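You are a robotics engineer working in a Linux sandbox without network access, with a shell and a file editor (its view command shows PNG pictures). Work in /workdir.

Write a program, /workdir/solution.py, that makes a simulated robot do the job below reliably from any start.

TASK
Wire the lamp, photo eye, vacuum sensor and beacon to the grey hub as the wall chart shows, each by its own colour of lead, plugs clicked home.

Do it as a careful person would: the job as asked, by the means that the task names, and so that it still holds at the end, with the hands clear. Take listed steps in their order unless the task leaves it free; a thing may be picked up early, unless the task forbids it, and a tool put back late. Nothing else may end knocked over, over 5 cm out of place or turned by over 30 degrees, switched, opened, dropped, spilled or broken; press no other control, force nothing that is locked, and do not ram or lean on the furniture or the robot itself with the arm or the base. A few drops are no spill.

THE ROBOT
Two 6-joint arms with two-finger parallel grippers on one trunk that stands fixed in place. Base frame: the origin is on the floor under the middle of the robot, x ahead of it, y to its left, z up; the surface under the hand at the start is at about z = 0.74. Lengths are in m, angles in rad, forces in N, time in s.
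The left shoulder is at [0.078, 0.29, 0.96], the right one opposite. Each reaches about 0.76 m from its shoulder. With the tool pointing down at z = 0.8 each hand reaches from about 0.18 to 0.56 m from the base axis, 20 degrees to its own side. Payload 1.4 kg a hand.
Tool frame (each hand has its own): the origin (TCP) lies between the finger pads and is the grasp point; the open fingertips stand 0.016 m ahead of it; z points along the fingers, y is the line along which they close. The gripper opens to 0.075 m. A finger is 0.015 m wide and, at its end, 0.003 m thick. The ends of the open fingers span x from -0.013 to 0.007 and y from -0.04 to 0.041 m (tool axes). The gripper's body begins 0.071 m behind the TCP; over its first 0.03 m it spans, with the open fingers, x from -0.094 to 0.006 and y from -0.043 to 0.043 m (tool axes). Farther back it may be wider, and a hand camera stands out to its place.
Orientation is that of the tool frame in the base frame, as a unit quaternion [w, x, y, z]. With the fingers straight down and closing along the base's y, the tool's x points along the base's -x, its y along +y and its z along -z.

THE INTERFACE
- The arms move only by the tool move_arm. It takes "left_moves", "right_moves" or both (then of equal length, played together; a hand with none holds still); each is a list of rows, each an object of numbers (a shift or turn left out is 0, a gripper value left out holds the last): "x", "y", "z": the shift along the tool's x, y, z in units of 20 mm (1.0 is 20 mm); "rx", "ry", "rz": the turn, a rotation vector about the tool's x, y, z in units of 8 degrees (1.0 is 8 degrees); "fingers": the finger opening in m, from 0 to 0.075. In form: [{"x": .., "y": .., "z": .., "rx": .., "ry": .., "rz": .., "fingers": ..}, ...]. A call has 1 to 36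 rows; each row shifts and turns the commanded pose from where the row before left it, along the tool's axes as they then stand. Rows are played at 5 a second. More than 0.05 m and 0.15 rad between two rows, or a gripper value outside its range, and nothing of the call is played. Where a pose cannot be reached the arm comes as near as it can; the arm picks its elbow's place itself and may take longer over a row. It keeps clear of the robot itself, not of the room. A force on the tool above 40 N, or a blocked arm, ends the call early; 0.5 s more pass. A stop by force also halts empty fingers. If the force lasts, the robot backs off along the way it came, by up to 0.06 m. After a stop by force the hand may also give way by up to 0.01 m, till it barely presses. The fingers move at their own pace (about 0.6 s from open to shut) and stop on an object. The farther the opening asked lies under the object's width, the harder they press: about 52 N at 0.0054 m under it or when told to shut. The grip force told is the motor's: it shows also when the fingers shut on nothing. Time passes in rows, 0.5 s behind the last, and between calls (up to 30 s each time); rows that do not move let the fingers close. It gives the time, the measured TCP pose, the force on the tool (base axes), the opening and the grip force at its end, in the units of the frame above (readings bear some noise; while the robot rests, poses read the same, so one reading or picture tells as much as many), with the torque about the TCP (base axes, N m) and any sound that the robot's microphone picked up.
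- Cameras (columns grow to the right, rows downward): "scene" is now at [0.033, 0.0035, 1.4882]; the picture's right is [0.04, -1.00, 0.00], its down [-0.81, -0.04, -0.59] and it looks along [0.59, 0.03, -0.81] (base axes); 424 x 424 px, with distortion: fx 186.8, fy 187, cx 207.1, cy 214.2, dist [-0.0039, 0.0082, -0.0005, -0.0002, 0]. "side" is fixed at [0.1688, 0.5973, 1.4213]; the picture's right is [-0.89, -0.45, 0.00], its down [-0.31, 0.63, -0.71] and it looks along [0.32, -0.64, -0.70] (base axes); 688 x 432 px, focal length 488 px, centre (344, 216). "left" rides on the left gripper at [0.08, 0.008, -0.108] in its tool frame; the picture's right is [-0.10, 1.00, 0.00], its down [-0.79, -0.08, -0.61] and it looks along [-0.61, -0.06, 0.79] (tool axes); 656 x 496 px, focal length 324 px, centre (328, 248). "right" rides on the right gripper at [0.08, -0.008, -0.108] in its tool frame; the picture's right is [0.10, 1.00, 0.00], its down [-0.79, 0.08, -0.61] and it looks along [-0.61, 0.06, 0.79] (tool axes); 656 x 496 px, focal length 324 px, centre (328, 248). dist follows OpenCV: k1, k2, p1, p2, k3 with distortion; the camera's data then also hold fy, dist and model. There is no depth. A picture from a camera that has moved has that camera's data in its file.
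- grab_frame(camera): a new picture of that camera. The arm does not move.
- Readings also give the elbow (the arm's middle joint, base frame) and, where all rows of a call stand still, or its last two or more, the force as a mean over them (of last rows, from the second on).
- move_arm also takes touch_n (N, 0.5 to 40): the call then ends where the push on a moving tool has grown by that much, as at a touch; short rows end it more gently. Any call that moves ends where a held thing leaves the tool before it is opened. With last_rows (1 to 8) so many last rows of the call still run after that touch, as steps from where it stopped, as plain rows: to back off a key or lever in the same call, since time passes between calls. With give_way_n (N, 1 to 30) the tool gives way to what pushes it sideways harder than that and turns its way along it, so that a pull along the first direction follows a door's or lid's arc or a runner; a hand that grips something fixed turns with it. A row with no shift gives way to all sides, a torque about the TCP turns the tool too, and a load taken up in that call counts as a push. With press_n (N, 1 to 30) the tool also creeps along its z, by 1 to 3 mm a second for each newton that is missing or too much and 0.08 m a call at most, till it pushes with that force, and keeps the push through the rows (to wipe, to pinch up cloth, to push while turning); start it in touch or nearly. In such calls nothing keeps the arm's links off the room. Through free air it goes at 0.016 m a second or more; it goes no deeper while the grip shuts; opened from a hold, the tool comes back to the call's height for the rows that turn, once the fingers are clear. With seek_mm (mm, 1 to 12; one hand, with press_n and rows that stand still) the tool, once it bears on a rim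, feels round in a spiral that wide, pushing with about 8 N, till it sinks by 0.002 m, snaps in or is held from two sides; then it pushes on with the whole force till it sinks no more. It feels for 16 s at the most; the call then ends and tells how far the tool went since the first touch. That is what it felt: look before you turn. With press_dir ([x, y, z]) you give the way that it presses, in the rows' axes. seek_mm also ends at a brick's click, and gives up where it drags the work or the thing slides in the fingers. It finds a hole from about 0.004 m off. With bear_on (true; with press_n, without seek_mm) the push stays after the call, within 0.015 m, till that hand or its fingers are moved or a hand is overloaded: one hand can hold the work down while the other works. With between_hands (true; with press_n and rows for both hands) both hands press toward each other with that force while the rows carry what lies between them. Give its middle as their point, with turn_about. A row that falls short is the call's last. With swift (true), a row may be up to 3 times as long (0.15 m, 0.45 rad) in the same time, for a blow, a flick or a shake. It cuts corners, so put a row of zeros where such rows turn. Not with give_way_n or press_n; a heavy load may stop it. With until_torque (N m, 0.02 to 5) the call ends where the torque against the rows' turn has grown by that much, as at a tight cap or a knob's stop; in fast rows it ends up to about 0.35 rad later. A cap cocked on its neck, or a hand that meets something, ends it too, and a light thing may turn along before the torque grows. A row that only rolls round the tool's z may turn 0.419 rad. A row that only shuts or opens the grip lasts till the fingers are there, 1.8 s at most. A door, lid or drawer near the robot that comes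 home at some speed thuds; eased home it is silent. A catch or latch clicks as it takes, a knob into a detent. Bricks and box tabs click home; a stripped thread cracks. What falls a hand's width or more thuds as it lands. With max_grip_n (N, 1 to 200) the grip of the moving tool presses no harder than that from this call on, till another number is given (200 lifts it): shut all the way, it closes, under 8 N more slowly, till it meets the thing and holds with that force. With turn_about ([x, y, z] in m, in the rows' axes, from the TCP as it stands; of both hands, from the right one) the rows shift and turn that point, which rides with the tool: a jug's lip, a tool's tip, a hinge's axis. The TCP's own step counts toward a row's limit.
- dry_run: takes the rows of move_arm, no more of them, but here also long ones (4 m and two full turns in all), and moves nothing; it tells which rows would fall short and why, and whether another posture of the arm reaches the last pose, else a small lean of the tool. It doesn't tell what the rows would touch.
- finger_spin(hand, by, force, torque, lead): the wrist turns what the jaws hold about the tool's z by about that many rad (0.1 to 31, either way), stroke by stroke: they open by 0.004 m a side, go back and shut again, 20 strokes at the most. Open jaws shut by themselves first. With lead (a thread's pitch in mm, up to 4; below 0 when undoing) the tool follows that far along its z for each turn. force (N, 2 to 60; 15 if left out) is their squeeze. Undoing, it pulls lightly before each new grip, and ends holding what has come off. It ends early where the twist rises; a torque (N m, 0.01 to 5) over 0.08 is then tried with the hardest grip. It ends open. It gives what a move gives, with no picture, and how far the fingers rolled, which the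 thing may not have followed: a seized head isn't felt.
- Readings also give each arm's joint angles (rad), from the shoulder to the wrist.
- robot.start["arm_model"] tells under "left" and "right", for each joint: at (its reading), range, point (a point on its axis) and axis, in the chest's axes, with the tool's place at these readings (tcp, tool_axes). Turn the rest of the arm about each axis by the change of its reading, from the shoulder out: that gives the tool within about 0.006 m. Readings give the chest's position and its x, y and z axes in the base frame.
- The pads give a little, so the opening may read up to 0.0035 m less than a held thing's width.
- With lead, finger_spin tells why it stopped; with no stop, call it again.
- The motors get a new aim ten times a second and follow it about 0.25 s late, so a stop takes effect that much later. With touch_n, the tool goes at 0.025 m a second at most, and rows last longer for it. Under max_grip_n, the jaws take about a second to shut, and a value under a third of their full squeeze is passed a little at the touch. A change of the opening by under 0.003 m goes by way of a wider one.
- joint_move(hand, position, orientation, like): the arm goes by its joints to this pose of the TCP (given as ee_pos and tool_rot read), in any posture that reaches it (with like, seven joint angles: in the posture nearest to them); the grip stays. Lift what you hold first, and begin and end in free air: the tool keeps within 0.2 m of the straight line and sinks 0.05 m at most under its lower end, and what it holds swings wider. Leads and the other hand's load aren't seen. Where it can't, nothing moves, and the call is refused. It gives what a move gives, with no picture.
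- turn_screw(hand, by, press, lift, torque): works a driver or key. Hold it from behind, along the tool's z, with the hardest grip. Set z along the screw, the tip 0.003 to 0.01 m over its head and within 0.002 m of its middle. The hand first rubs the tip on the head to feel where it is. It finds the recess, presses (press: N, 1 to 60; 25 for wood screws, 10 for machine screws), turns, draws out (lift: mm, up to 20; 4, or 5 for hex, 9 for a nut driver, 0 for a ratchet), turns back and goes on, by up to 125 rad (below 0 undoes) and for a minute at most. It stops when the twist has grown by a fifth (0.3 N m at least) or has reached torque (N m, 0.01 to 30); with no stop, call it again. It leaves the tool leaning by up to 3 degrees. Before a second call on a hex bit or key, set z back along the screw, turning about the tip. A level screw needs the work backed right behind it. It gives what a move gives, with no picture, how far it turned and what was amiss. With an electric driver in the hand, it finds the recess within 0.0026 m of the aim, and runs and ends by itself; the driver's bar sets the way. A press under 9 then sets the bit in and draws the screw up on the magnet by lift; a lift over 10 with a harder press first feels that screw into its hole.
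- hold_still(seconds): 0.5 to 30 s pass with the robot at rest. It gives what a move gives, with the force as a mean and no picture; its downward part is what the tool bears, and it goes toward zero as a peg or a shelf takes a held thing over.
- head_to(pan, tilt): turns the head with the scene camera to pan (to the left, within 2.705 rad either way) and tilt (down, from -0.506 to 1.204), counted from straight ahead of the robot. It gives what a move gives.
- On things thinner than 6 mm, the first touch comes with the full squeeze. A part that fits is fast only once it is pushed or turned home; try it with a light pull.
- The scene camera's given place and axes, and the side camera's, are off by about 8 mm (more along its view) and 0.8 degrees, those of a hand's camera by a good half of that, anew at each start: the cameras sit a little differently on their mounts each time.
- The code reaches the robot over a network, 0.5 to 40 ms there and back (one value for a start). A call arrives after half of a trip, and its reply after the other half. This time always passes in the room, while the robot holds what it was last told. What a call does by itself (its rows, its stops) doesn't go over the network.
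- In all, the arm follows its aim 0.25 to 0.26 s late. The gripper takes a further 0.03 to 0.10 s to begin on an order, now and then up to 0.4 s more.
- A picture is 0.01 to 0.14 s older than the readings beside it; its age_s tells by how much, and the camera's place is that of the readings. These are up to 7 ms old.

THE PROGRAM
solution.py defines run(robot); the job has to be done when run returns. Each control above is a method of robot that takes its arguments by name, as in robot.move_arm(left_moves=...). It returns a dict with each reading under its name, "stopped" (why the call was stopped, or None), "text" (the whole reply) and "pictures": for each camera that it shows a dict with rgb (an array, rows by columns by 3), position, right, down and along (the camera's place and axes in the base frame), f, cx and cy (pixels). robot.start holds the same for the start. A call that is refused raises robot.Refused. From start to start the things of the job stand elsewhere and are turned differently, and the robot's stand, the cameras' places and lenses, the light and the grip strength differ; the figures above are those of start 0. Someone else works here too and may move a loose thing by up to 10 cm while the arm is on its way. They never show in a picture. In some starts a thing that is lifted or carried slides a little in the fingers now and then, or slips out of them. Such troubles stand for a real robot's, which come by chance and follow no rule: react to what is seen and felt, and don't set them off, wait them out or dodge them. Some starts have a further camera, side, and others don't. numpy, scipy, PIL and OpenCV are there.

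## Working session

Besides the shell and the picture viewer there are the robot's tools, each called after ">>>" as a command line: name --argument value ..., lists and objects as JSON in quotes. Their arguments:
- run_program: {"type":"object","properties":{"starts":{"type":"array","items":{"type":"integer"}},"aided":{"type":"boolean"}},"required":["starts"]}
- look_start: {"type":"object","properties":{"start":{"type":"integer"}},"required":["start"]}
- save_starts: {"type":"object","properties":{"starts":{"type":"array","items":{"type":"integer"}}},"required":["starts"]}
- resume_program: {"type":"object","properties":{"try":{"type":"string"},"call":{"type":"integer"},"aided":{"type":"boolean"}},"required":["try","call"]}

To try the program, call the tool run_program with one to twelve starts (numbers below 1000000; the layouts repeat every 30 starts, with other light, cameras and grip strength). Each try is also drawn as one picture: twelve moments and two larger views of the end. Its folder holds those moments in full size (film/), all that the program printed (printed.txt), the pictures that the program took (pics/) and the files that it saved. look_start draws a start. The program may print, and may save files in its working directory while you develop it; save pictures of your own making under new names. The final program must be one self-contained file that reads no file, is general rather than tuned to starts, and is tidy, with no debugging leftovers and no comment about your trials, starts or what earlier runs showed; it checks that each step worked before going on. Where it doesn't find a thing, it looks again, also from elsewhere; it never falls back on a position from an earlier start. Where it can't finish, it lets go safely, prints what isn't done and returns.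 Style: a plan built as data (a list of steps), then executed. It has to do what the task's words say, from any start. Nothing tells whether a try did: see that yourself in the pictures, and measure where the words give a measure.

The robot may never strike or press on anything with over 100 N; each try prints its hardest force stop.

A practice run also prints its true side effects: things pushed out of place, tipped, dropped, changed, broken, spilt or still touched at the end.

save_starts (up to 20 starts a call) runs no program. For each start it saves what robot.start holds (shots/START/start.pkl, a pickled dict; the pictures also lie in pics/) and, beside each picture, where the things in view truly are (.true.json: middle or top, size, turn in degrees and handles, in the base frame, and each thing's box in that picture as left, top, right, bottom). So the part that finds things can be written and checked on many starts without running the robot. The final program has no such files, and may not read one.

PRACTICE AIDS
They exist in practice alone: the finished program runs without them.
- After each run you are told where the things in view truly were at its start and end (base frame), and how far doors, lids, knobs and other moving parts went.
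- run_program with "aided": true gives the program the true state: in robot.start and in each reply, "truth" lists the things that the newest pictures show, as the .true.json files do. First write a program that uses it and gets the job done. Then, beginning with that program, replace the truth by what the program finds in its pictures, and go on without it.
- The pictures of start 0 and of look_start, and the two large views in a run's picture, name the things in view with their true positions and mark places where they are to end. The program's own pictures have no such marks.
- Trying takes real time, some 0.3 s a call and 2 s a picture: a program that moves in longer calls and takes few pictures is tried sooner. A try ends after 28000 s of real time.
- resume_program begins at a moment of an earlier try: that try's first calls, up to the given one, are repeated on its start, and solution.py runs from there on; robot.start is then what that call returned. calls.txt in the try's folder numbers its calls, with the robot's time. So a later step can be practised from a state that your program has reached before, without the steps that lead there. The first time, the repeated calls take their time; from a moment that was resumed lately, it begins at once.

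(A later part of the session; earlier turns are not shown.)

```bash
cd /workdir && cat src/d_arm.py src/e_job.py
```

```text
# ---------------------------------------------------------------- the arms

STIFFNESS = np.array([75.0, 75.0, 75.0, 20.0, 20.0, 8.0])
FRICTION = np.array([0.002, 0.008, 0.004, 0.002, 0.002, 0.003])
ROW_SHIFT, ROW_TURN, MOST_ROWS = 0.02, np.radians(8), 36
GRIP_RANGE = (0.0105, 0.015)
CLEAR_SIGHT = unit(np.array([-0.33, 0.0, 0.944]))


class Arm:
    """One arm. Poses and joint angles are true ones unless they are called readings or aims."""

    def __init__(self, robot, hand, bench):
        self.robot, self.hand, self.bench = robot, hand, bench
        self.calibration = bench.calibration
        self.reply = robot.start
        self.aim = self.reading()
        self.wound = np.zeros(6)
        self.other = None
        self.held = self.gripped = None
        self.setbacks, self.dice = 0, np.random.default_rng(0)

    def reading(self):
        w, x, y, z = self.reply[f"{self.hand}_tool_rot"]
        return np.array(self.reply[f"{self.hand}_ee_pos"]), Rotation.from_quat([x, y, z, w]).as_matrix()

    @property
    def width(self):
        return self.reply[f"{self.hand}_width"]

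    @property
    def force(self):
        return np.array(self.reply.get(f"{self.hand}_mean force", self.reply[f"{self.hand}_force"]))

    @property
    def lag(self):
        return norm(self.aim[0] - self.reading()[0])

    @property
    def pose(self):
        return self.calibration.poses(self.hand, inverse(self.hand, *self.reading()), self.calibration.state)[0]

    @property
    def joints(self):
        return self.joints_for(*self.pose)

    def joints_for(self, p, R):
        return inverse(self.hand, p - R @ self.calibration.tool_shift(self.hand), R)

    def aim_for(self, q):
        return forward(self.hand, q - self.calibration.joint_error(self.hand, q))

    def margin(self, q):
        offsets = self.calibration.state[Calibration.PART[self.hand]][:6]
        return np.minimum(joint_margin(q), joint_margin(q - offsets))

    def effort(self, q):
        """A cost for postures: the way there, joints near their limits, a straight elbow, and variety after setbacks."""
        margin = self.margin(q)
        cost = 0.15 * norm(q - self.joints) + 3 * np.maximum(0.25 - margin, 0) + 3 * np.maximum(0.9 - q[..., 2], 0)
        return np.where(margin > 0.07, cost + 0.3 * min(self.setbacks, 4) * self.dice.random(cost.shape), np.inf)

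    def room(self, q, width, travelling=False):
        """The gap between each ball of the arm and what stands round it."""
        return self.bench.distance(arm_balls(self.hand, q, width), travelling) - BALL_RADII

    def travel_gap(self, q, width):
        mine, theirs = arm_balls(self.hand, q, width), arm_balls(self.other.hand, self.other.joints, self.other.width)
        return np.minimum(self.bench.distance(mine, True) - BALL_RADII, gaps_between(mine, theirs)).min(-1)

    def listen(self, reply):
        for line in reply["text"].splitlines():
            self.bench.heard |= {sound for sound in ("snap", "pop") if line.startswith("heard") and sound in line}
        return reply

    def play(self, aims, width=None, rest=0):
        """Send the tool through these aims, one to a row."""
        aims = [self.aim, *aims]
        aims += aims[-1:] * rest
        for first in range(0, len(aims) - 1, MOST_ROWS):
            p, R = map(np.array, zip(*aims[first:first + MOST_ROWS + 1]))
            back = np.swapaxes(R[:-1], 1, 2)
            steps = np.c_[apply(back, np.diff(p, axis=0)) / ROW_SHIFT, rotvec(back @ R[1:]) / ROW_TURN].round(9)
            rows = [dict(zip(("x", "y", "z", "rx", "ry", "rz"), step)) for step in steps.tolist()]
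            if width is not None:
                rows[0]["fingers"] = float(width)
            try:
                self.reply = self.other.reply = self.listen(self.robot.move_arm(**{f"{self.hand}_moves": rows}))
            except self.robot.Refused as refusal:
                raise Setback(str(refusal)) from refusal
            if self.reply["stopped"]:
                self.aim = self.reading()
                raise Setback(self.reply["stopped"])
            if short := re.search(r"row (\d+):.*?short by ([\d.]+) m", self.reply["text"]):
                row = int(short[1])
                self.aim = p[row] - float(short[2]) * unit(p[row] - p[row - 1]), R[row]
                raise OutOfReach(f"the {self.hand} arm cannot go on")
            self.aim = p[-1], R[-1]
            for step in np.diff(inverse(self.hand, p, R), axis=0):
                self.wound = np.clip(self.wound + step, -FRICTION, FRICTION)

    def follow(self, path, step, width=None, rest=0):
        """Play a dense path of aims in rows no longer than `step`."""
        p, R = path
        turns = norm(rotvec(np.swapaxes(R[:-1], 1, 2) @ R[1:]))
        length = np.cumsum(np.maximum(norm(np.diff(p, axis=0)) / step, turns / 0.12))
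        marks = np.linspace(0, length[-1], int(length[-1]) + 2)[1:-1]
        self.play([(p[i], R[i]) for i in [*np.searchsorted(length, marks) + 1, -1]], width, rest)

    def aim_at(self, p, R, step=0.012, width=None, rest=0):
        share = np.linspace(0, 1, 300)[:, None]
        before, axes = self.aim
        self.follow((before + share * (p - before), axes @ turn(share * rotvec(axes.T @ R))), step, width, rest)

    def slide(self, p, R, step=0.012, width=None, rest=0):
        """Move the tool in a straight line."""
        self.aim_at(*self.aim_for(self.joints_for(p, R)), step, width, rest)

    def shift(self, offset, step=0.012, rest=0):
        self.aim_at(self.aim[0] + offset, self.aim[1], step, rest=rest)

    def draw(self, poses, most_lag):
        """Slide through these poses until the hand is held back sideways, and tell how many it has got to."""
        for count, pose in enumerate(poses):
            self.slide(*pose)
            if norm((self.aim[0] - self.reading()[0]) * [1, 1, 0.5]) > most_lag:
                return count
        return len(poses)

    def settle(self, p, R, tolerance, way, slack, steps=6):
        """Lead the aim on until the soft joints have brought the tool to this pose, within `slack` along the way."""
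        wanted, axes = self.aim_for(self.joints_for(p, R))
        force = self.force
        for _ in range(steps):
            at, turned = self.reading()
            miss, twist = wanted - at, rotvec(axes @ turned.T)
            miss -= way * (miss @ way if abs(miss @ way) < slack else np.copysign(slack / 2, miss @ way))
            if norm(miss) < tolerance and norm(twist) < 0.025:
                return
            step = inverse(self.hand, at + miss, turn(0.8 * twist) @ turned) - inverse(self.hand, at, turned)
            unwinding = np.where(abs(step) > 0.002, np.copysign(FRICTION, step) - self.wound, 0)
            gain = 1.0 if norm(miss) > 0.006 else 0.85
            self.aim_at(*forward(self.hand, inverse(self.hand, *self.aim) + gain * step + unwinding), 0.008)
            if self.lag > 0.025 or norm(self.force - force) > 18:
                self.aim_at(*self.reading())
                raise Setback(f"the {self.hand} hand is held back")

    def route(self, goal, width):
        """A path of joint angles that keeps clear: straight for the tool or the joints, bent aside if need be."""
        start = self.joints
        need = min(0.02, self.travel_gap(np.array([start, goal]), width).min() - 0.003)

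        def path(straight, bend, count):
            share = np.linspace(0, 1, count)[:, None]
            p, R = forward(self.hand, start + share * (goal - start))
            p = p + straight * (p[0] + share * (p[-1] - p[0]) - p)
            return inverse(self.hand, p + np.minimum(1, 2 * np.sin(np.pi * share)) * bend, R)

        lowest = (arm_balls(self.hand, path(1, 0, 6)[1:-1], width)[..., 2] - BALL_RADII).min()
        lift = np.clip(OVER_LEADS - lowest, 0, min(0.06, 0.15 * norm(goal - start)))
        bends = np.transpose(grid([0, 0.05, -0.05, 0.11], [0, 0.08, -0.08], sorted({0, lift, 0.03, 0.07, 0.13})))
        least_margin = min(0.05, self.margin(np.array([start, goal])).min() - 0.01)
        for bend, straight in itertools.product(bends[np.argsort(norm(bends - lift * UP))], (1, 0.5, 0)):
            q = path(straight, bend, 40)
            if self.margin(q).min() > least_margin and self.travel_gap(q, width).min() > need:
                return path(straight, bend, 900)
        raise Setback(f"no clear way for the {self.hand} arm")

    def travel(self, goal, width=None, rest=1):
        p, R = self.aim_for(self.route(goal, max(self.width, width or 0)))
        fade = np.linspace(1, 0, len(p))[:, None]
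        path = p + fade * (self.aim[0] - p[0]), turn(fade * rotvec(self.aim[1] @ R[0].T)) @ R
        self.follow(path, 0.025 if self.held else 0.038, width, rest)
        if self.lag > 0.025:
            self.follow((path[0][::-1], path[1][::-1]), 0.025, rest=2)
            if self.lag > 0.02 and norm(self.force) < 6:
                self.aim = self.reading()
            raise Setback(f"the {self.hand} hand is held back")

    def grip(self, width):
        self.play([], width, rest=3)

    def take(self, plug):
        """Close on a plug that is at this pose, and tell whether the fingers hold just that."""
        local = plug.seen_from(*self.pose)
        self.grip(0)
        if GRIP_RANGE[0] < self.width < GRIP_RANGE[1]:
            self.held = self.gripped = Plug(plug.colour, local.centre * [1, 0, 1], unit(local.axis * [1, 0, 1]))
        return self.held is not None

    def check_held(self, view):
        """Measure how the plug sits between the fingers: about as it was gripped, unless it has clearly slid."""
        if self.width < GRIP_RANGE[0]:
            raise Setback("the plug has left the fingers")
        p, R = view.tool
        slide, sink, tip = grid(np.arange(-9, 10) * 0.0015, np.arange(-4, 5) * 0.0015, np.arange(-8, 9) * 0.08)
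        tipped = turn(np.outer(tip, [0, 1, 0]))
        axes = tipped @ self.gripped.axis
        centres = PAD + tipped @ (self.gripped.centre - PAD) + slide[:, None] * axes + sink[:, None] * np.cross(axes, [0, 1, 0])
        scores = plug_scores(view, self.held.colour, p + centres @ R.T, axes @ R.T, 0.0011)
        scores -= 5 * abs(slide) + 15 * abs(sink) + 0.3 * abs(tip)
        near, far = (Plug(self.held.colour, centres[k], axes[k]).moved(p, R)
                     for k in (np.argmax(scores - (tip != 0) - (abs(slide) > 0.005)), scores.argmax()))
        plug, share = fit_plug(view, near, self.gripped.moved(p, R), R, [0.0015, 0.0003, 0.0015], [0.02, 0.006, 0.02])
        if share < 0.85:
            slid, better = fit_plug(view, far, far, R, [0.0015, 0.0003, 0.0015], [0.08, 0.006, 0.08])
            if better > max(share + 0.15, 0.7 if share < 0.5 else 0.88):
                plug, share, self.gripped = slid, better, slid.seen_from(p, R)
        if share > 0.5:
            self.held = plug.seen_from(p, R)

    def park(self, lift=0):
        place = np.array([0.28 + lift / 2, -0.35 * SIDE[self.hand], 0.98 + lift])
        goal = inverse(self.hand, place, turn([0, -6 * lift, 0]) @ FINGERS_DOWN)
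        if norm(goal - self.joints) > 0.2:
            self.travel(goal, rest=0)

    def exert(self, force, point):
        """Aim so that the joints' springs push with this force at a point of the held plug."""
        q = inverse(self.hand, *self.reading())
        p, R, points, axes = chain(self.hand, q)
        torque = np.cross(axes, p + R @ point - points) @ force
        with suppress(OutOfReach):
            self.aim_at(*forward(self.hand, np.clip(q + torque / STIFFNESS, JOINT_LOW, JOINT_HIGH)), 0.007, rest=2)

    def picture(self):
        return self.listen(self.robot.grab_frame(camera=self.hand))["pictures"][self.hand]

    def look(self, learn=False):
        """Take a picture; with `learn`, the rings in it first improve the calibration."""
        picture, calibration = self.picture(), self.calibration
        place, axes = nominal_mount(self.hand)
        R = picture_axes(picture) @ axes.T
        q = inverse(self.hand, picture["position"] - R @ place, R)
        tool, camera = calibration.poses(self.hand, q, calibration.state)
        view = View(picture, *camera)
        view.hide_hand(*tool, self.width)

        def add(rings):
            calibration.add(self.hand, q, view.focal, rings)
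            view.tool, (view.place, view.axes) = calibration.poses(self.hand, q, calibration.state)

        if learn and self.sighting_count() < 5:
            if not (rings := calibration.match(self.hand, q, view)):
                return view
            add(rings)
            calibration.sightings.pop()
        if learn:
            found = [find_ring(view, socket, 0.008) for socket in calibration.sockets.values()]
            if rings := {k: view.project(ring) - view.middle for k, ring in enumerate(found) if ring is not None}:
                add(rings)
        return view

    def sighting_count(self):
        return sum(sighting[0] == self.hand for sighting in self.calibration.sightings)

    def viewpoints(self, target, distances, leans):
        """Postures in the clear from which the camera sees the target, and how far each leans."""
        distance, lean, toward, roll = grid(distances, leans, np.arange(8) * np.pi / 4, np.arange(12) * np.pi / 6)
        level = turn([0, np.arcsin(-CLEAR_SIGHT[0]), 0]) @ FINGERS_DOWN
        R = turn(heading(toward) * lean[:, None]) @ turn(roll[:, None] * UP) @ level
        p = target - distance[:, None] * (R @ CLEAR_SIGHT) - R @ nominal_mount(self.hand)[0]
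        q = self.joints_for(p, R)
        good = np.flatnonzero((self.margin(q) > 0.12) & ((lean > 0) | (toward == 0)))
        good = good[self.travel_gap(q[good], OPEN) > (0.025 if self.sighting_count() > 3 else 0.045)]
        if not len(good):
            raise Setback(f"the {self.hand} camera cannot get a view")
        return q[good], lean[good]

    def best_viewpoint(self, target, distance, like=None):
        """The cost and the posture for looking down on a place, if wanted with tool axes like the given ones."""
        q, lean = self.viewpoints(target, [distance, distance + 0.04], [0, 0.2, 0.4, 0.65])
        cost = self.effort(q) + 2 * lean + 2 * lean ** 2
        if like is not None:
            cost += 1.2 * norm(rotvec(like.T @ forward(self.hand, q)[1]))
        return cost.min(), q[cost.argmin()]

    def look_at(self, target, distance, like=None):
        self.other.park()
        self.travel(self.best_viewpoint(target, distance, like)[1], OPEN)
        return self.look(learn=True)


# ---------------------------------------------------------------- choosing poses

FRONT_GRIP, REAR_GRIP, GRIP_SPACING = 0.0175, -0.002, 0.0195
PICK_OPENING, PINCH_OPENING, TAKE_OPENING, RELEASE_OPENING = 0.027, 0.013, 0.04, 0.03
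# Angles in degrees from the fingers' direction to the plug's, toward the camera, and what each costs.
PASSING_ANGLES = {-105: 0, -90: 0.1, -120: 0.25, 98: 0.3, 111: 0.45, 125: 1.3}
SHIFTING_ANGLES = {-55: 0.4, -70: 0.1, -90: 0, -120: 0.2, 60: 0.4, 90: 0.1, 115: 0.5}
PINCHING_ANGLES = {-70: 0.5, -90: 0, -110: 0.5, 70: 0.5, 90: 0, 110: 0.5}
SEATING_ANGLES = {0: 0, -8: 0.2, 15: 0.3, -15: 0.45, 30: 1.2, -28: 1.3, -40: 1.8}


@dataclass
class TableGrasp:
    """A way to have the fingers round a lying plug."""
    cost: float
    arm: Arm
    plug: Plug
    along: float
    opening: float
    angle: float
    roll: float

    def pose(self):
        yaw = np.arctan2(self.plug.axis[1], self.plug.axis[0])
        R = grasp_axes(heading(yaw), closing_line(yaw, heading(yaw), self.roll + np.pi * (self.angle > 0)), self.angle)
        centre = np.minimum(self.plug.centre, [np.inf, np.inf, TABLE + BODY_RADIUS + 0.001])
        return centre + self.along * heading(yaw) - R @ PAD, R


def spare_room(gaps, balls, centre, growth):
    """The least gap, after an allowance that grows with the distance from the work."""
    return (gaps - growth * np.clip(norm(balls - centre) - 0.02, 0, 0.2)).min(-1)


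def closing_line(yaw, axis, roll):
    level = np.cross(UP, heading(yaw))
    return level * np.cos(roll)[..., None] + np.cross(axis, level) * np.sin(roll)[..., None]


def held_angle(plug):
    return np.arctan2(plug.axis[0], plug.axis[2])


def held_along(plug):
    return (PAD - plug.centre) @ plug.axis


def plug_in_hand(colour, angle, along):
    axis = np.array([np.sin(angle), 0, np.cos(angle)])
    return Plug(colour, PAD - along * axis, axis)


def lifted(p, R):
    back = p - 0.025 * R[..., 2]
    return back + UP * np.maximum(TRAVEL_FLOOR + 0.035 - back[..., 2:], 0.02)


def table_grasp(arm, plug, along, angles, opening=PICK_OPENING):
    """The cheapest grasp at one place along a lying plug."""
    angle, roll = np.radians(grid(list(angles), [0, 8, -8, 16, -16, 24, -24, 32, -32]))
    p, R = TableGrasp(0, arm, plug, along, opening, angle, roll).pose()
    q = arm.joints_for(p, R)
    cost = np.maximum(arm.effort(q), arm.effort(arm.joints_for(lifted(p, R), R))) + 8 * roll ** 2
    cost += np.repeat(list(angles.values()), len(angle) // len(angles))
    balls = arm_balls(arm.hand, q, opening)
    over_table = np.where(BALL_RADII > 0.006, balls[..., 2] - TABLE, 1)
    gaps = [arm.bench.distance(balls) - 0.002, arm.bench.lying_distance(balls, plug.centre), over_table]
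    spare = spare_room(np.minimum.reduce(gaps) - BALL_RADII, balls, plug.centre + along * plug.axis, 0.06)
    cost += np.where(spare > -0.0035, 300 * np.maximum(0.003 - spare, 0), np.inf)
    best = cost.argmin()
    return TableGrasp(cost[best], arm, plug, along, opening, angle[best], roll[best])


def clutter(bench, plug, along, opening=PICK_OPENING):
    """The share of the ground between a plug and the outsides of the open fingers that leads cover."""
    out = np.arange(0.008, opening / 2 + 0.005, 0.001)
    s, across = grid(np.linspace(-0.007, 0.007, 8), np.r_[-out, out])
    points = plug.centre + np.outer(along + s, plug.axis) + np.outer(across, np.cross(UP, plug.axis))
    others = bench.covered(points, [colour for colour in COLOURS if colour != plug.colour])
    return np.mean(others | bench.covered(points, [plug.colour]) & (abs(across) > 0.011))


def seating_pose(arm, held, name):
    """The cheapest turn of the hand about the plug in this socket: cost and tool axes."""
    socket = arm.bench.sockets[name]
    upright = Rotation.align_vectors([-UP], [held.axis])[0].as_matrix()
    R = turn(np.outer(np.arange(72) * np.pi / 36, UP)) @ upright
    p = socket + SEATED * UP - R @ held.centre
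    q, above = arm.joints_for(p, R), arm.joints_for(p + 0.06 * UP, R)
    cost = np.maximum(arm.effort(q), arm.effort(above)) - 0.1 * norm(q - arm.joints)
    # The lead stays bent toward the camera: best away from the table, unless it could then reach the robot.
    cost += 0.1 * R[:, 0, 0] + 2 * np.maximum(-R[:, 0, 0], 0) * (arm.bench.standoff < 0.15)
    spare = np.minimum.reduce([spare_room(arm.room(at, RELEASE_OPENING), arm_balls(arm.hand, at, RELEASE_OPENING), socket, 0.06)
                               for at in (q, above)])
    cost += np.where(spare > 0.002, 100 * np.maximum(0.01 - spare, 0), np.inf)
    # A push is an aim far below the hand, and the robot takes no aim that lies in its own body.
    pushing = arm_balls(arm.hand, q, 0.013) - 0.055 * UP
    cost += np.clip(100 * (BALL_RADII - box_distance(pushing, *PLATFORM)).max(-1), 0, 1.5)
    return cost.min(), R[cost.argmin()]


def seating_costs(arm, sockets):
    """For each angle at which the arm could hold a plug to seat it in one of the sockets, the cost."""
    costs = {angle: cost + min(seating_pose(arm, plug_in_hand(None, np.radians(angle), REAR_GRIP), name)[0] + extra
                               for name, extra in sockets.items()) for angle, cost in SEATING_ANGLES.items()}
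    return {angle: cost for angle, cost in costs.items() if np.isfinite(cost)}


def passing_costs(giver, sockets):
    """For each angle at which the giver could hold a plug, the cost of getting it seated by the other hand."""
    def misfit(angle, spread):
        return np.inf if angle > 0 and spread < 110 else 0.025 * abs(spread - 108)

    seating = seating_costs(giver.other, sockets)
    return {angle: cost + min((onward + misfit(angle, abs(angle) + other) for other, onward in seating.items()), default=np.inf)
            for angle, cost in PASSING_ANGLES.items()}


def turning_cost(giver, plug):
    """Plugs are passed on pointing to the giver's side; turning one that way drags its lead about."""
    return 0.4 * np.arccos(np.clip(plug.axis @ heading(np.radians(-70 * SIDE[giver.hand])), -1, 1))


def taking_way(p, R):
    """The taker comes down on the lead from above, then forward along it."""
    return [p - 0.05 * R[..., 2] + 0.05 * UP, p - 0.04 * R[..., 2] + 0.006 * UP, p - 0.022 * R[..., 2], p]


def plan_passing(giver, sockets):
    """The giver's posture, and the taker's place along the plug, angle and line of closing; None if there is no way.

    The giver stays steep, so that the lead cannot come to lie on it.
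    """
    bench, taker, held = giver.bench, giver.other, giver.held
    now, angles = held.moved(*giver.pose), seating_costs(taker, sockets)
    along = min(REAR_GRIP, held_along(held) - GRIP_SPACING)
    if not angles or along < -0.009:
        return None
    behind, y, z, yaw, dip = grid([0.02, 0.07, 0.12, 0.17], np.linspace(-0.16, 0.16, 5), [0.89, 0.92, 0.95],
                                  np.radians(np.arange(0, 360, 15)), np.radians([0, 10, 20, 30, 40]))
    place, axis = np.c_[bench.hub[0] + behind, y, z], heading(yaw) * np.cos(dip)[:, None] - np.outer(np.sin(dip), UP)
    rolls = np.radians(np.arange(-45, 46, 15)) + np.pi * (held_angle(held) > 0)
    R = grasp_axes(axis[:, None], closing_line(yaw[:, None], axis[:, None], rolls), held_angle(held))
    giving = giver.joints_for(place[:, None] - R @ held.centre, R)
    giving_cost = giver.effort(giving) + np.where(R[..., 2, 2] < -0.62, 1.5 * R[..., 2, 2], np.inf)
    giving_cost += (3 * norm((place - now.centre)[:, :2]) + 5 * abs(z - 0.925) + 6 * np.maximum(0.11 - behind, 0)
                    + 0.3 * np.arccos(np.clip(heading(yaw) @ now.axis, -1, 1)))[:, None]
    good = np.isfinite(giving_cost).any(1) & bench.within_reach(held.colour, place, axis)
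    place, axis, yaw, giving, giving_cost = (values[good] for values in (place, axis, yaw, giving, giving_cost))
    tilt, angle = np.radians(grid([0, 15, -15, 30, -30, 180, 165, 195, 150, 210], list(angles)))
    R = grasp_axes(axis[:, None], closing_line(yaw[:, None], axis[:, None], tilt), angle)
    way = [taker.joints_for(p, R) for p in taking_way((place + along * axis)[:, None] - R @ PAD, R)]
    taking_cost = np.maximum(taker.effort(way[0]), taker.effort(way[-1])) + 1.5 * R[..., 2, 2] + 1.5 * np.sin(tilt) ** 2
    taking_cost += np.tile(list(angles.values()), len(tilt) // len(angles)) - 0.25 * R[..., 2, 0]
    cost = giving_cost[:, :, None] + taking_cost[:, None]
    choices = np.argwhere(np.isfinite(cost))
    choices = choices[np.argsort(cost[tuple(choices.T)])]
    stages = [(0.013, way[-1], TAKE_OPENING), (0.013, way[-1], 0.013), (RELEASE_OPENING, way[-1], 0.013)]
    for batch in np.array_split(choices[:40000], 100):
        for giver_width, taking, taker_width in stages + [(0.013, q, TAKE_OPENING) for q in way[:-1]]:
            k, g, t = batch.T
            mine, theirs = arm_balls(giver.hand, giving[k, g], giver_width), arm_balls(taker.hand, taking[k, t], taker_width)
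            room = np.minimum(bench.distance(mine, True), bench.distance(theirs, True)) - BALL_RADII
            batch = batch[(spare_room(gaps_between(mine, theirs), mine, place[k, None], 0.12) > 0.0025) & (room.min(-1) > 0.012)]
        for k, g, t in batch:
            return giving[k, g], along, angle[t], R[k, t, :, 1]
    return None


def plan_laying(arm, sockets):
    """Where to lay the held plug so that it is easy to pick up for passing on."""
    bench, now = arm.bench, arm.held.moved(*arm.pose)
    givers = {giver: passing_costs(giver, sockets) for giver in (arm, arm.other)}
    angle = np.degrees(held_angle(arm.held))
    angles = {np.copysign(np.clip(abs(angle), 58, 125), angle): 0}
    options = []
    for x, y, yaw in zip(*grid([0.08, 0.12, 0.16], np.linspace(-0.2, 0.2, 9), np.arange(12) * np.pi / 6)):
        plug = Plug(now.colour, np.array([bench.hub[0] + x, y, TABLE + BODY_RADIUS]), heading(yaw))
        grasp = table_grasp(arm, plug, held_along(arm.held), angles)
        if np.isfinite(grasp.cost) and bench.within_reach(plug.colour, plug.centre, plug.axis):
            grasp.cost += 3 * norm(plug.centre - now.centre) + 0.5 * np.arccos(np.clip(plug.axis @ now.axis, -1, 1))
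            grasp.cost += 12 * max((now.centre - plug.centre) @ now.axis, 0)
            grasp.cost += crowding(bench, plug.centre + 0.01 * plug.axis, plug.colour)
            grasp.cost += min(8, *(table_grasp(giver, plug, FRONT_GRIP, costs).cost + turning_cost(giver, plug)
                                   for giver, costs in givers.items()))
            options.append(grasp)
    return min(options, key=lambda grasp: grasp.cost, default=None)


def plan_swinging(arm, pinch, socket):
    """The cost and the tool poses for turning a pinched lead round its plug, away from the robot."""
    share = np.linspace(0, 1, 13)[:, None, None]
    first, way, lean = grid(np.r_[-0.4, 0, 0.4, 2.74, 3.14, 3.54], [1, -1], [0, 0.2, -0.2])
    bearing = np.arctan2(*(pinch - socket)[1::-1])
    yaws = share * (way * (-way * bearing % (2 * np.pi)))[:, None] * UP
    swings = turn(yaws.reshape(-1, 3)).reshape(*yaws.shape, 3)
    R = turn(np.outer(lean, [0, 1, 0])) @ swings @ turn(np.outer(first, UP)) @ FINGERS_DOWN
    rise = np.sin(np.pi * share)
    p = socket + swings @ (pinch - socket) * (1 - rise * [0.3, 0.3, 0]) + 0.012 * rise * UP
    q, above = arm.joints_for(p, R), arm.joints_for(p + 0.07 * UP, R)
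    free = np.cumprod((np.minimum(arm.margin(q), arm.margin(above)) > 0.07) & (arm.room(q, 0.02).min(-1) > 0), 0)
    cost = 0.2 * abs(np.sin(first)) + abs(lean) - 0.3 * free.sum(0) + 0.1 * norm(q[0] - arm.joints)
    cost = np.where(free[6], cost, np.inf)
    best = cost.argmin()
    return cost[best], arm, list(zip(p[:, best], R[:, best]))[:free[:, best].sum()]


def crowding(bench, place, colour):
    """A cost for the other leads round a place on the table."""
    around = place + np.arange(0.004, 0.04, 0.004)[:, None, None] * CIRCLE
    return 15 * bench.covered(around, [other for other in COLOURS if other != colour]).mean()
```

```bash
cd /workdir && sed -n 1,290p src/f_job.py
```

```text
# ---------------------------------------------------------------- the job

PORTS, DEVICES = ("X1", "X2", "X3", "X4"), ("lamp", "eye", "vacuum", "beacon")
SURVEY_VIEWS, MOST_STEPS, MOST_SETBACKS, MOST_SWINGS, MOST_SECONDS = 10, 36, 8, 6, 4000
PUSHES = (11, 20, 27)
SHIFTING_COST, DRAGGING_COST = 4.5, 9


class Wiring:
    def __init__(self, robot):
        self.bench = Bench()
        self.arms = [Arm(robot, hand, self.bench) for hand in SIDE]
        self.arms[0].other, self.arms[1].other = self.arms[::-1]
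        self.chart = {}
        self.last_known = {}
        self.tried = []
        self.doubted = []

    @property
    def holder(self):
        return next((arm for arm in self.arms if arm.held), None)

    def arm(self, hand):
        return self.arms[list(SIDE).index(hand)]

    def missing(self):
        return [(colour, name) for colour, ends in self.chart.items() for name in ends if name not in self.bench.plugged]

    # ---- getting to know the bench

    def find_row(self):
        for x, arm in itertools.product((0.33, 0.26, 0.4, 0.3, 0.36), self.arms):
            if arm.sighting_count() == 0:
                known = bool(self.bench.calibration.sightings)
                with suppress(Setback):
                    arm.look_at(self.bench.hub * [known, 1, 1] + [x - 0.33 * known, -0.07 * SIDE[arm.hand], 0], 0.29)
        if not all(arm.sighting_count() for arm in self.arms):
            raise Setback("the row of sockets is not found")

    def calibrate(self, hand):
        """Find the camera's mount over the bare table, then the arm's errors from unlike views of the row."""
        arm = self.arm(hand)
        arm.other.park()
        best = 0
        for across in (0.22, 0.1, 0.3):
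            above = np.array([min(self.bench.hub[0] + 0.1, 0.47), self.bench.hub[1] - across * SIDE[hand], 0.88])
            with suppress(Setback):
                arm.travel(arm.joints_for(above, FINGERS_DOWN))
            shots = []
            for width in (0.012, 0.04, OPEN):
                arm.grip(width)
                shots.append((arm.picture(), arm.width))
            mount, share = fit_mount(hand, shots)
            if share > best:
                best, self.bench.calibration.mounts[hand] = share, mount
            if best > 0.6:
                break
        target = self.bench.hub + [0.02, -0.04 * SIDE[hand], 0]
        visited = [arm.joints]
        while arm.sighting_count() < SURVEY_VIEWS:
            if len(visited) > 3 * SURVEY_VIEWS:
                raise Setback(f"the {hand} camera does not make out the sockets")
            q, _ = arm.viewpoints(target, [0.22, 0.29], [0.15, 0.45, 0.8])
            novelty = norm(q[:, None] - np.array(visited)).min(1)
            visited.append(q[np.argmax(novelty - 0.45 * norm(q - arm.joints))])
            with suppress(Setback):
                arm.travel(visited[-1])
                self.bench.note(arm.look(learn=True))

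    def read_chart(self):
        middle = np.array([self.bench.hub[0] + WALL_BEHIND, self.bench.hub[1], 0.93])
        labels = {colour: [] for colour in COLOURS}
        for rises, arm, k in itertools.product(((0.05, -0.07), (0, -0.11), (0.1, -0.04)), self.arms, (0, 1)):
            with suppress(Setback):
                arm.other.park()
                q, _ = arm.viewpoints(middle + rises[k] * UP, [0.32, 0.38], [0.9, 1.1, 1.3])
                R = forward(arm.hand, q)[1]
                arm.travel(q[np.argmin(arm.effort(q) - 2 * (R @ CLEAR_SIGHT)[:, 0] + 2 * abs(R[:, 2, 1]))], OPEN)
                view = arm.look()
                for colour in COLOURS:
                    labels[colour] += chart_labels(view, middle, colour)
            if all(labels.values()):
                ports, devices = (read_words([[pair[end] for pair in pairs] for pairs in labels.values()], words)
                                  for end, words in enumerate((PORTS, DEVICES)))
                if ports and devices:
                    self.chart = dict(zip(COLOURS, zip(ports, devices)))
                    return
        raise Setback("the wall chart cannot be read")

    def look_down_on(self, place, distance=0.26):
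        """A view of a place by the hand that gets the better one."""
        def cost(arm):
            with suppress(Setback):
                return arm.best_viewpoint(place, distance)[0]
            return np.inf

        for arm in sorted(self.arms, key=cost):
            with suppress(Setback):
                return arm.look_at(place, distance)
        raise Setback("neither camera can get a view")

    def inspect(self):
        """Look whether a socket that was filled shows its hole again, and deal with any plug that was heard to pop."""
        bench, popped = self.bench, "pop" in self.bench.heard
        bench.heard.discard("pop")
        unseen = [name for name in ROW if name in bench.plugged]
        while unseen:
            view = self.look_down_on(bench.sockets[unseen.pop(0)] - [0, 0.06, 0])
            spots = ring_spots(view)
            for name, colour in list(bench.plugged.items()):
                socket = bench.sockets[name]
                if (norm(view.on_level(spots, socket[2]) - socket) < 0.008).any() and not stands_at(view, colour, socket):
                    del bench.plugged[name]
                    self.last_known[colour], popped = socket, False
                if name in unseen and (name not in bench.plugged or stands_at(view, colour, socket)):
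                    unseen.remove(name)
        if popped:
            self.doubted = list(bench.plugged)

    # ---- picking a plug up

    def search(self, colour):
        """Look for loose plugs of a colour that lie flat: where they last were, then all over the table."""
        hub = self.bench.hub * [1, 1, 0] + TABLE * UP
        places = [self.last_known[colour] * [1, 1, 0] + TABLE * UP] if colour in self.last_known else []
        places += [plug.centre for plug in self.bench.lying if plug.colour == colour]
        scan = [hub + [x, y, 0] for x in (0.03, 0.2) for y in (0, 0.17, -0.17, 0.34, -0.34)]
        places += sorted(scan, key=lambda place: norm(place - (places or [hub])[0]))
        suspects = 0
        while places and suspects < 3:
            with suppress(Setback):
                view = self.look_down_on(places.pop(0))
                if plugs := [plug for plug in self.bench.note(view) if plug.colour == colour]:
                    return plugs
                if len(thick := self.bench.plug_places(view, colour)) > 2:
                    self.last_known[colour] = thick[norm(thick - np.median(thick, 0)).argmin()]
                    places.insert(0, self.last_known[colour] + [0.05 * suspects, 0, 0])
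                    suspects += 1
        return []

    def doubt(self, grasp):
        """A cost for grasps like those that were tried before."""
        return sum(1 + (old.arm is grasp.arm) + (old.along == grasp.along) for old in self.tried
                   if norm(old.plug.centre - grasp.plug.centre) < 0.012)

    def pick(self, colour, sockets):
        plugs, options = self.search(colour), []
        for arm in self.arms:
            passing = passing_costs(arm, sockets)
            for plug, (opening, tight) in itertools.product(plugs, ((PICK_OPENING, 0), (0.021, 0.5))):
                # The other plug is dragged along with this one, and must not end up against the row.
                tight += sum(35 * np.clip(self.bench.hub[0] + 0.1 - other.centre[0], 0, 0.06) for other in plugs
                             if other.centre[0] < plug.centre[0])
                ways = [(along, passing, extra + turning_cost(arm, plug)) for along, extra in ((FRONT_GRIP, 0), (0.0145, 0.6))]
                for along, angles, extra in ways + [(along, SHIFTING_ANGLES, SHIFTING_COST) for along in (0.003, -0.006)]:
                    grasp = table_grasp(arm, plug, along, angles, opening)
                    grasp.cost += extra + tight + 10 * clutter(self.bench, plug, along, opening) + self.doubt(grasp)
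                    options.append(grasp)
        grasp = min(options, key=lambda option: option.cost, default=None)
        if grasp:
            self.last_known[colour] = grasp.plug.centre
        if not grasp or grasp.cost > DRAGGING_COST:
            return self.drag(colour)
        self.tried.append(grasp)
        arm, (p, R) = grasp.arm, grasp.pose()

        def look_again(view, place_spread):
            plug, share = track_plug(view, grasp.plug, 0.012, 0.2, place_spread, LYING_SPREADS[1])
            if share < 0.45:
                raise Setback(f"the {colour} plug is no longer where it was")
            grasp.plug = plug
            return grasp.pose()

        spread = LYING_SPREADS[0]
        if grasp.angle > 0 or abs(grasp.roll) > 0.2:
            p, R = look_again(arm.look_at(grasp.plug.centre, 0.22, R), spread)
            spread = [0.001, 0.001, 0.004]
        self.hover(grasp)
        p, R = look_again(arm.look(), spread)
        self.descend(grasp)
        if not arm.take(grasp.plug):
            raise Setback(f"the fingers did not close on the {colour} plug alone")
        self.bench.lying = [plug for plug in self.bench.lying if norm(plug.centre - grasp.plug.centre) > 0.01]
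        arm.slide(lifted(p, R), R, 0.015, rest=1)
        return arm.check_held(arm.look())

    @staticmethod
    def hover(grasp):
        arm, (p, R) = grasp.arm, grasp.pose()
        arm.other.park()
        arm.travel(arm.joints_for(lifted(p, R), R), grasp.opening, rest=0)
        arm.slide(p - 0.025 * R[:, 2], R, 0.02, rest=1)

    @staticmethod
    def descend(grasp):
        arm, (p, R) = grasp.arm, grasp.pose()
        arm.settle(p - 0.02 * R[:, 2], R, 0.002, R[:, 2], 0.007)
        arm.settle(p + 0.0055 * UP, R, 0.0013, UP, 0.002)
        arm.settle(p + 0.0005 * UP, R, 0.001, UP, 0.001, steps=1)
        if arm.pose[0][2] - p[2] > 0.003:
            arm.shift(-0.005 * UP)
        if norm(arm.pose[0] - p) > 0.006:
            raise Setback("the fingers have come down on something")

    def drag(self, colour):
        """Pinch the lead near a loose plug that cannot be picked up as it lies, and draw it into the open."""
        bench = self.bench
        end = self.last_known.get(colour, bench.hub) * [1, 1, 0] + TABLE * UP
        view = self.look_down_on(np.array([np.clip(end[0], bench.hub[0] + 0.04, 0.58), end[1], TABLE]))
        plugs = [plug for plug in bench.note(view) if plug.colour == colour]
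        places, directions = find_cable(view, colour)
        pieces = [Plug(colour, places[k], directions[k]) for k in np.flatnonzero(bench.in_the_open(view, places))]
        pieces += [Plug(colour, plug.centre - 0.026 * plug.axis - 0.002 * UP, plug.axis) for plug in plugs]
        options = []
        for piece, arm, (opening, tight) in itertools.product(pieces, self.arms, ((0.022, 0), (PINCH_OPENING, 0.6))):
            grasp = table_grasp(arm, piece, 0, PINCHING_ANGLES, opening)
            grasp.cost += tight + 40 * norm(piece.centre - end) + self.doubt(grasp)
            options.append(grasp)
        grasp = min(options, key=lambda option: option.cost, default=None)
        if not grasp or not np.isfinite(grasp.cost):
            self.tried.clear()
            raise Setback(f"the {colour} lead offers no hold")
        self.tried.append(grasp)
        arm, (p, R) = grasp.arm, grasp.pose()
        goals = np.transpose(grid(bench.hub[0] + np.arange(0.08, 0.2, 0.02), np.arange(-0.3, 0.31, 0.03), [TABLE]))
        costs = arm.effort(arm.joints_for(p + goals - end, R)) + 4 * abs(goals[:, 1]) + 10 * abs(norm(goals - end) - 0.08)
        costs += 100 * np.maximum(0.01 - arm.room(arm.joints_for(p + goals - end, R), PICK_OPENING).min(-1), 0)
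        costs += 6 * abs(goals[:, 0] - min(bench.hub[0] + 0.14, 0.5)) + [crowding(bench, goal, colour) for goal in goals]
        way = goals[costs.argmin()] - end
        self.hover(grasp)
        self.descend(grasp)
        arm.grip(0)
        high = p + np.clip(norm(grasp.plug.centre - end), 0.05, 0.1) * UP
        share = arm.draw([(place, R) for place in np.linspace(high, high + way, 5)], 0.013) / 5
        arm.slide(arm.pose[0] * [1, 1, 0] + (p[2] + 0.006) * UP, R)
        self.last_known[colour] = end + share * way
        self.let_go(arm)

    def put_down(self, arm, sockets):
        if grasp := plan_laying(arm, sockets):
            p, R = grasp.pose()
            arm.other.park()
            arm.travel(arm.joints_for(lifted(p, R), R), rest=0)
            ends = p + (arm.held.centre + np.outer([-0.02, PIN_END], arm.held.axis)) @ R.T
            arm.slide(p + max(TABLE + 0.003 - ends[:, 2].min(), 0) * UP, R, rest=1)
        self.let_go(arm)

    def let_go(self, arm):
        if arm.held:
            self.last_known[arm.held.colour] = arm.pose[0]
        arm.held = None
        if arm.width < RELEASE_OPENING - 0.004:
            arm.grip(RELEASE_OPENING)
        p, R = arm.pose
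        arm.slide(p - 0.025 * R[:, 2], R)
        arm.slide(lifted(p + 0.03 * UP, R), R, 0.02)

    # ---- passing it to the other hand

    def pass_over(self, giver, posture, along, angle, closing):
        taker, planned = giver.other, giver.held

        def taking_pose(plug):
            R = grasp_axes(plug.axis, unit(closing - plug.axis * (plug.axis @ closing)), angle)
            return plug.centre + along * plug.axis - R @ PAD, R

        taker.park()
        giver.travel(posture)
        giver.check_held(giver.look(learn=True))
        if norm(giver.held.centre - planned.centre) > 0.004 or giver.held.axis @ planned.axis < 0.985:
            raise Setback("the plug has slid in the fingers")
        p, R = taking_pose(giver.held.moved(*giver.pose))
        above, behind, close, _ = taking_way(p, R)
        taker.travel(taker.joints_for(above, R), TAKE_OPENING, rest=0)
        try:
            taker.slide(behind, R, 0.02)
            best, plug = 0, None
            for aside in (0, 1, -1):
                taker.slide(close + 0.009 * aside * R[:, 1], R @ turn([0.14 * aside, 0, 0]), rest=1)
                found, share = track_plug(taker.look(), giver.held.moved(*giver.pose), 0.014, 0, [0.002] * 3, [0.012] * 3)
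                if share > best:
                    best, plug = share, found
                if best > 0.78:
                    break
            if best < 0.45 or giver.width < GRIP_RANGE[0]:
                raise Setback(f"the {taker.hand} camera does not make out the offered plug")
            p, R = taking_pose(plug)
            taker.settle(p - 0.014 * R[:, 2], R, 0.003, R[:, 2], 0.006)
```

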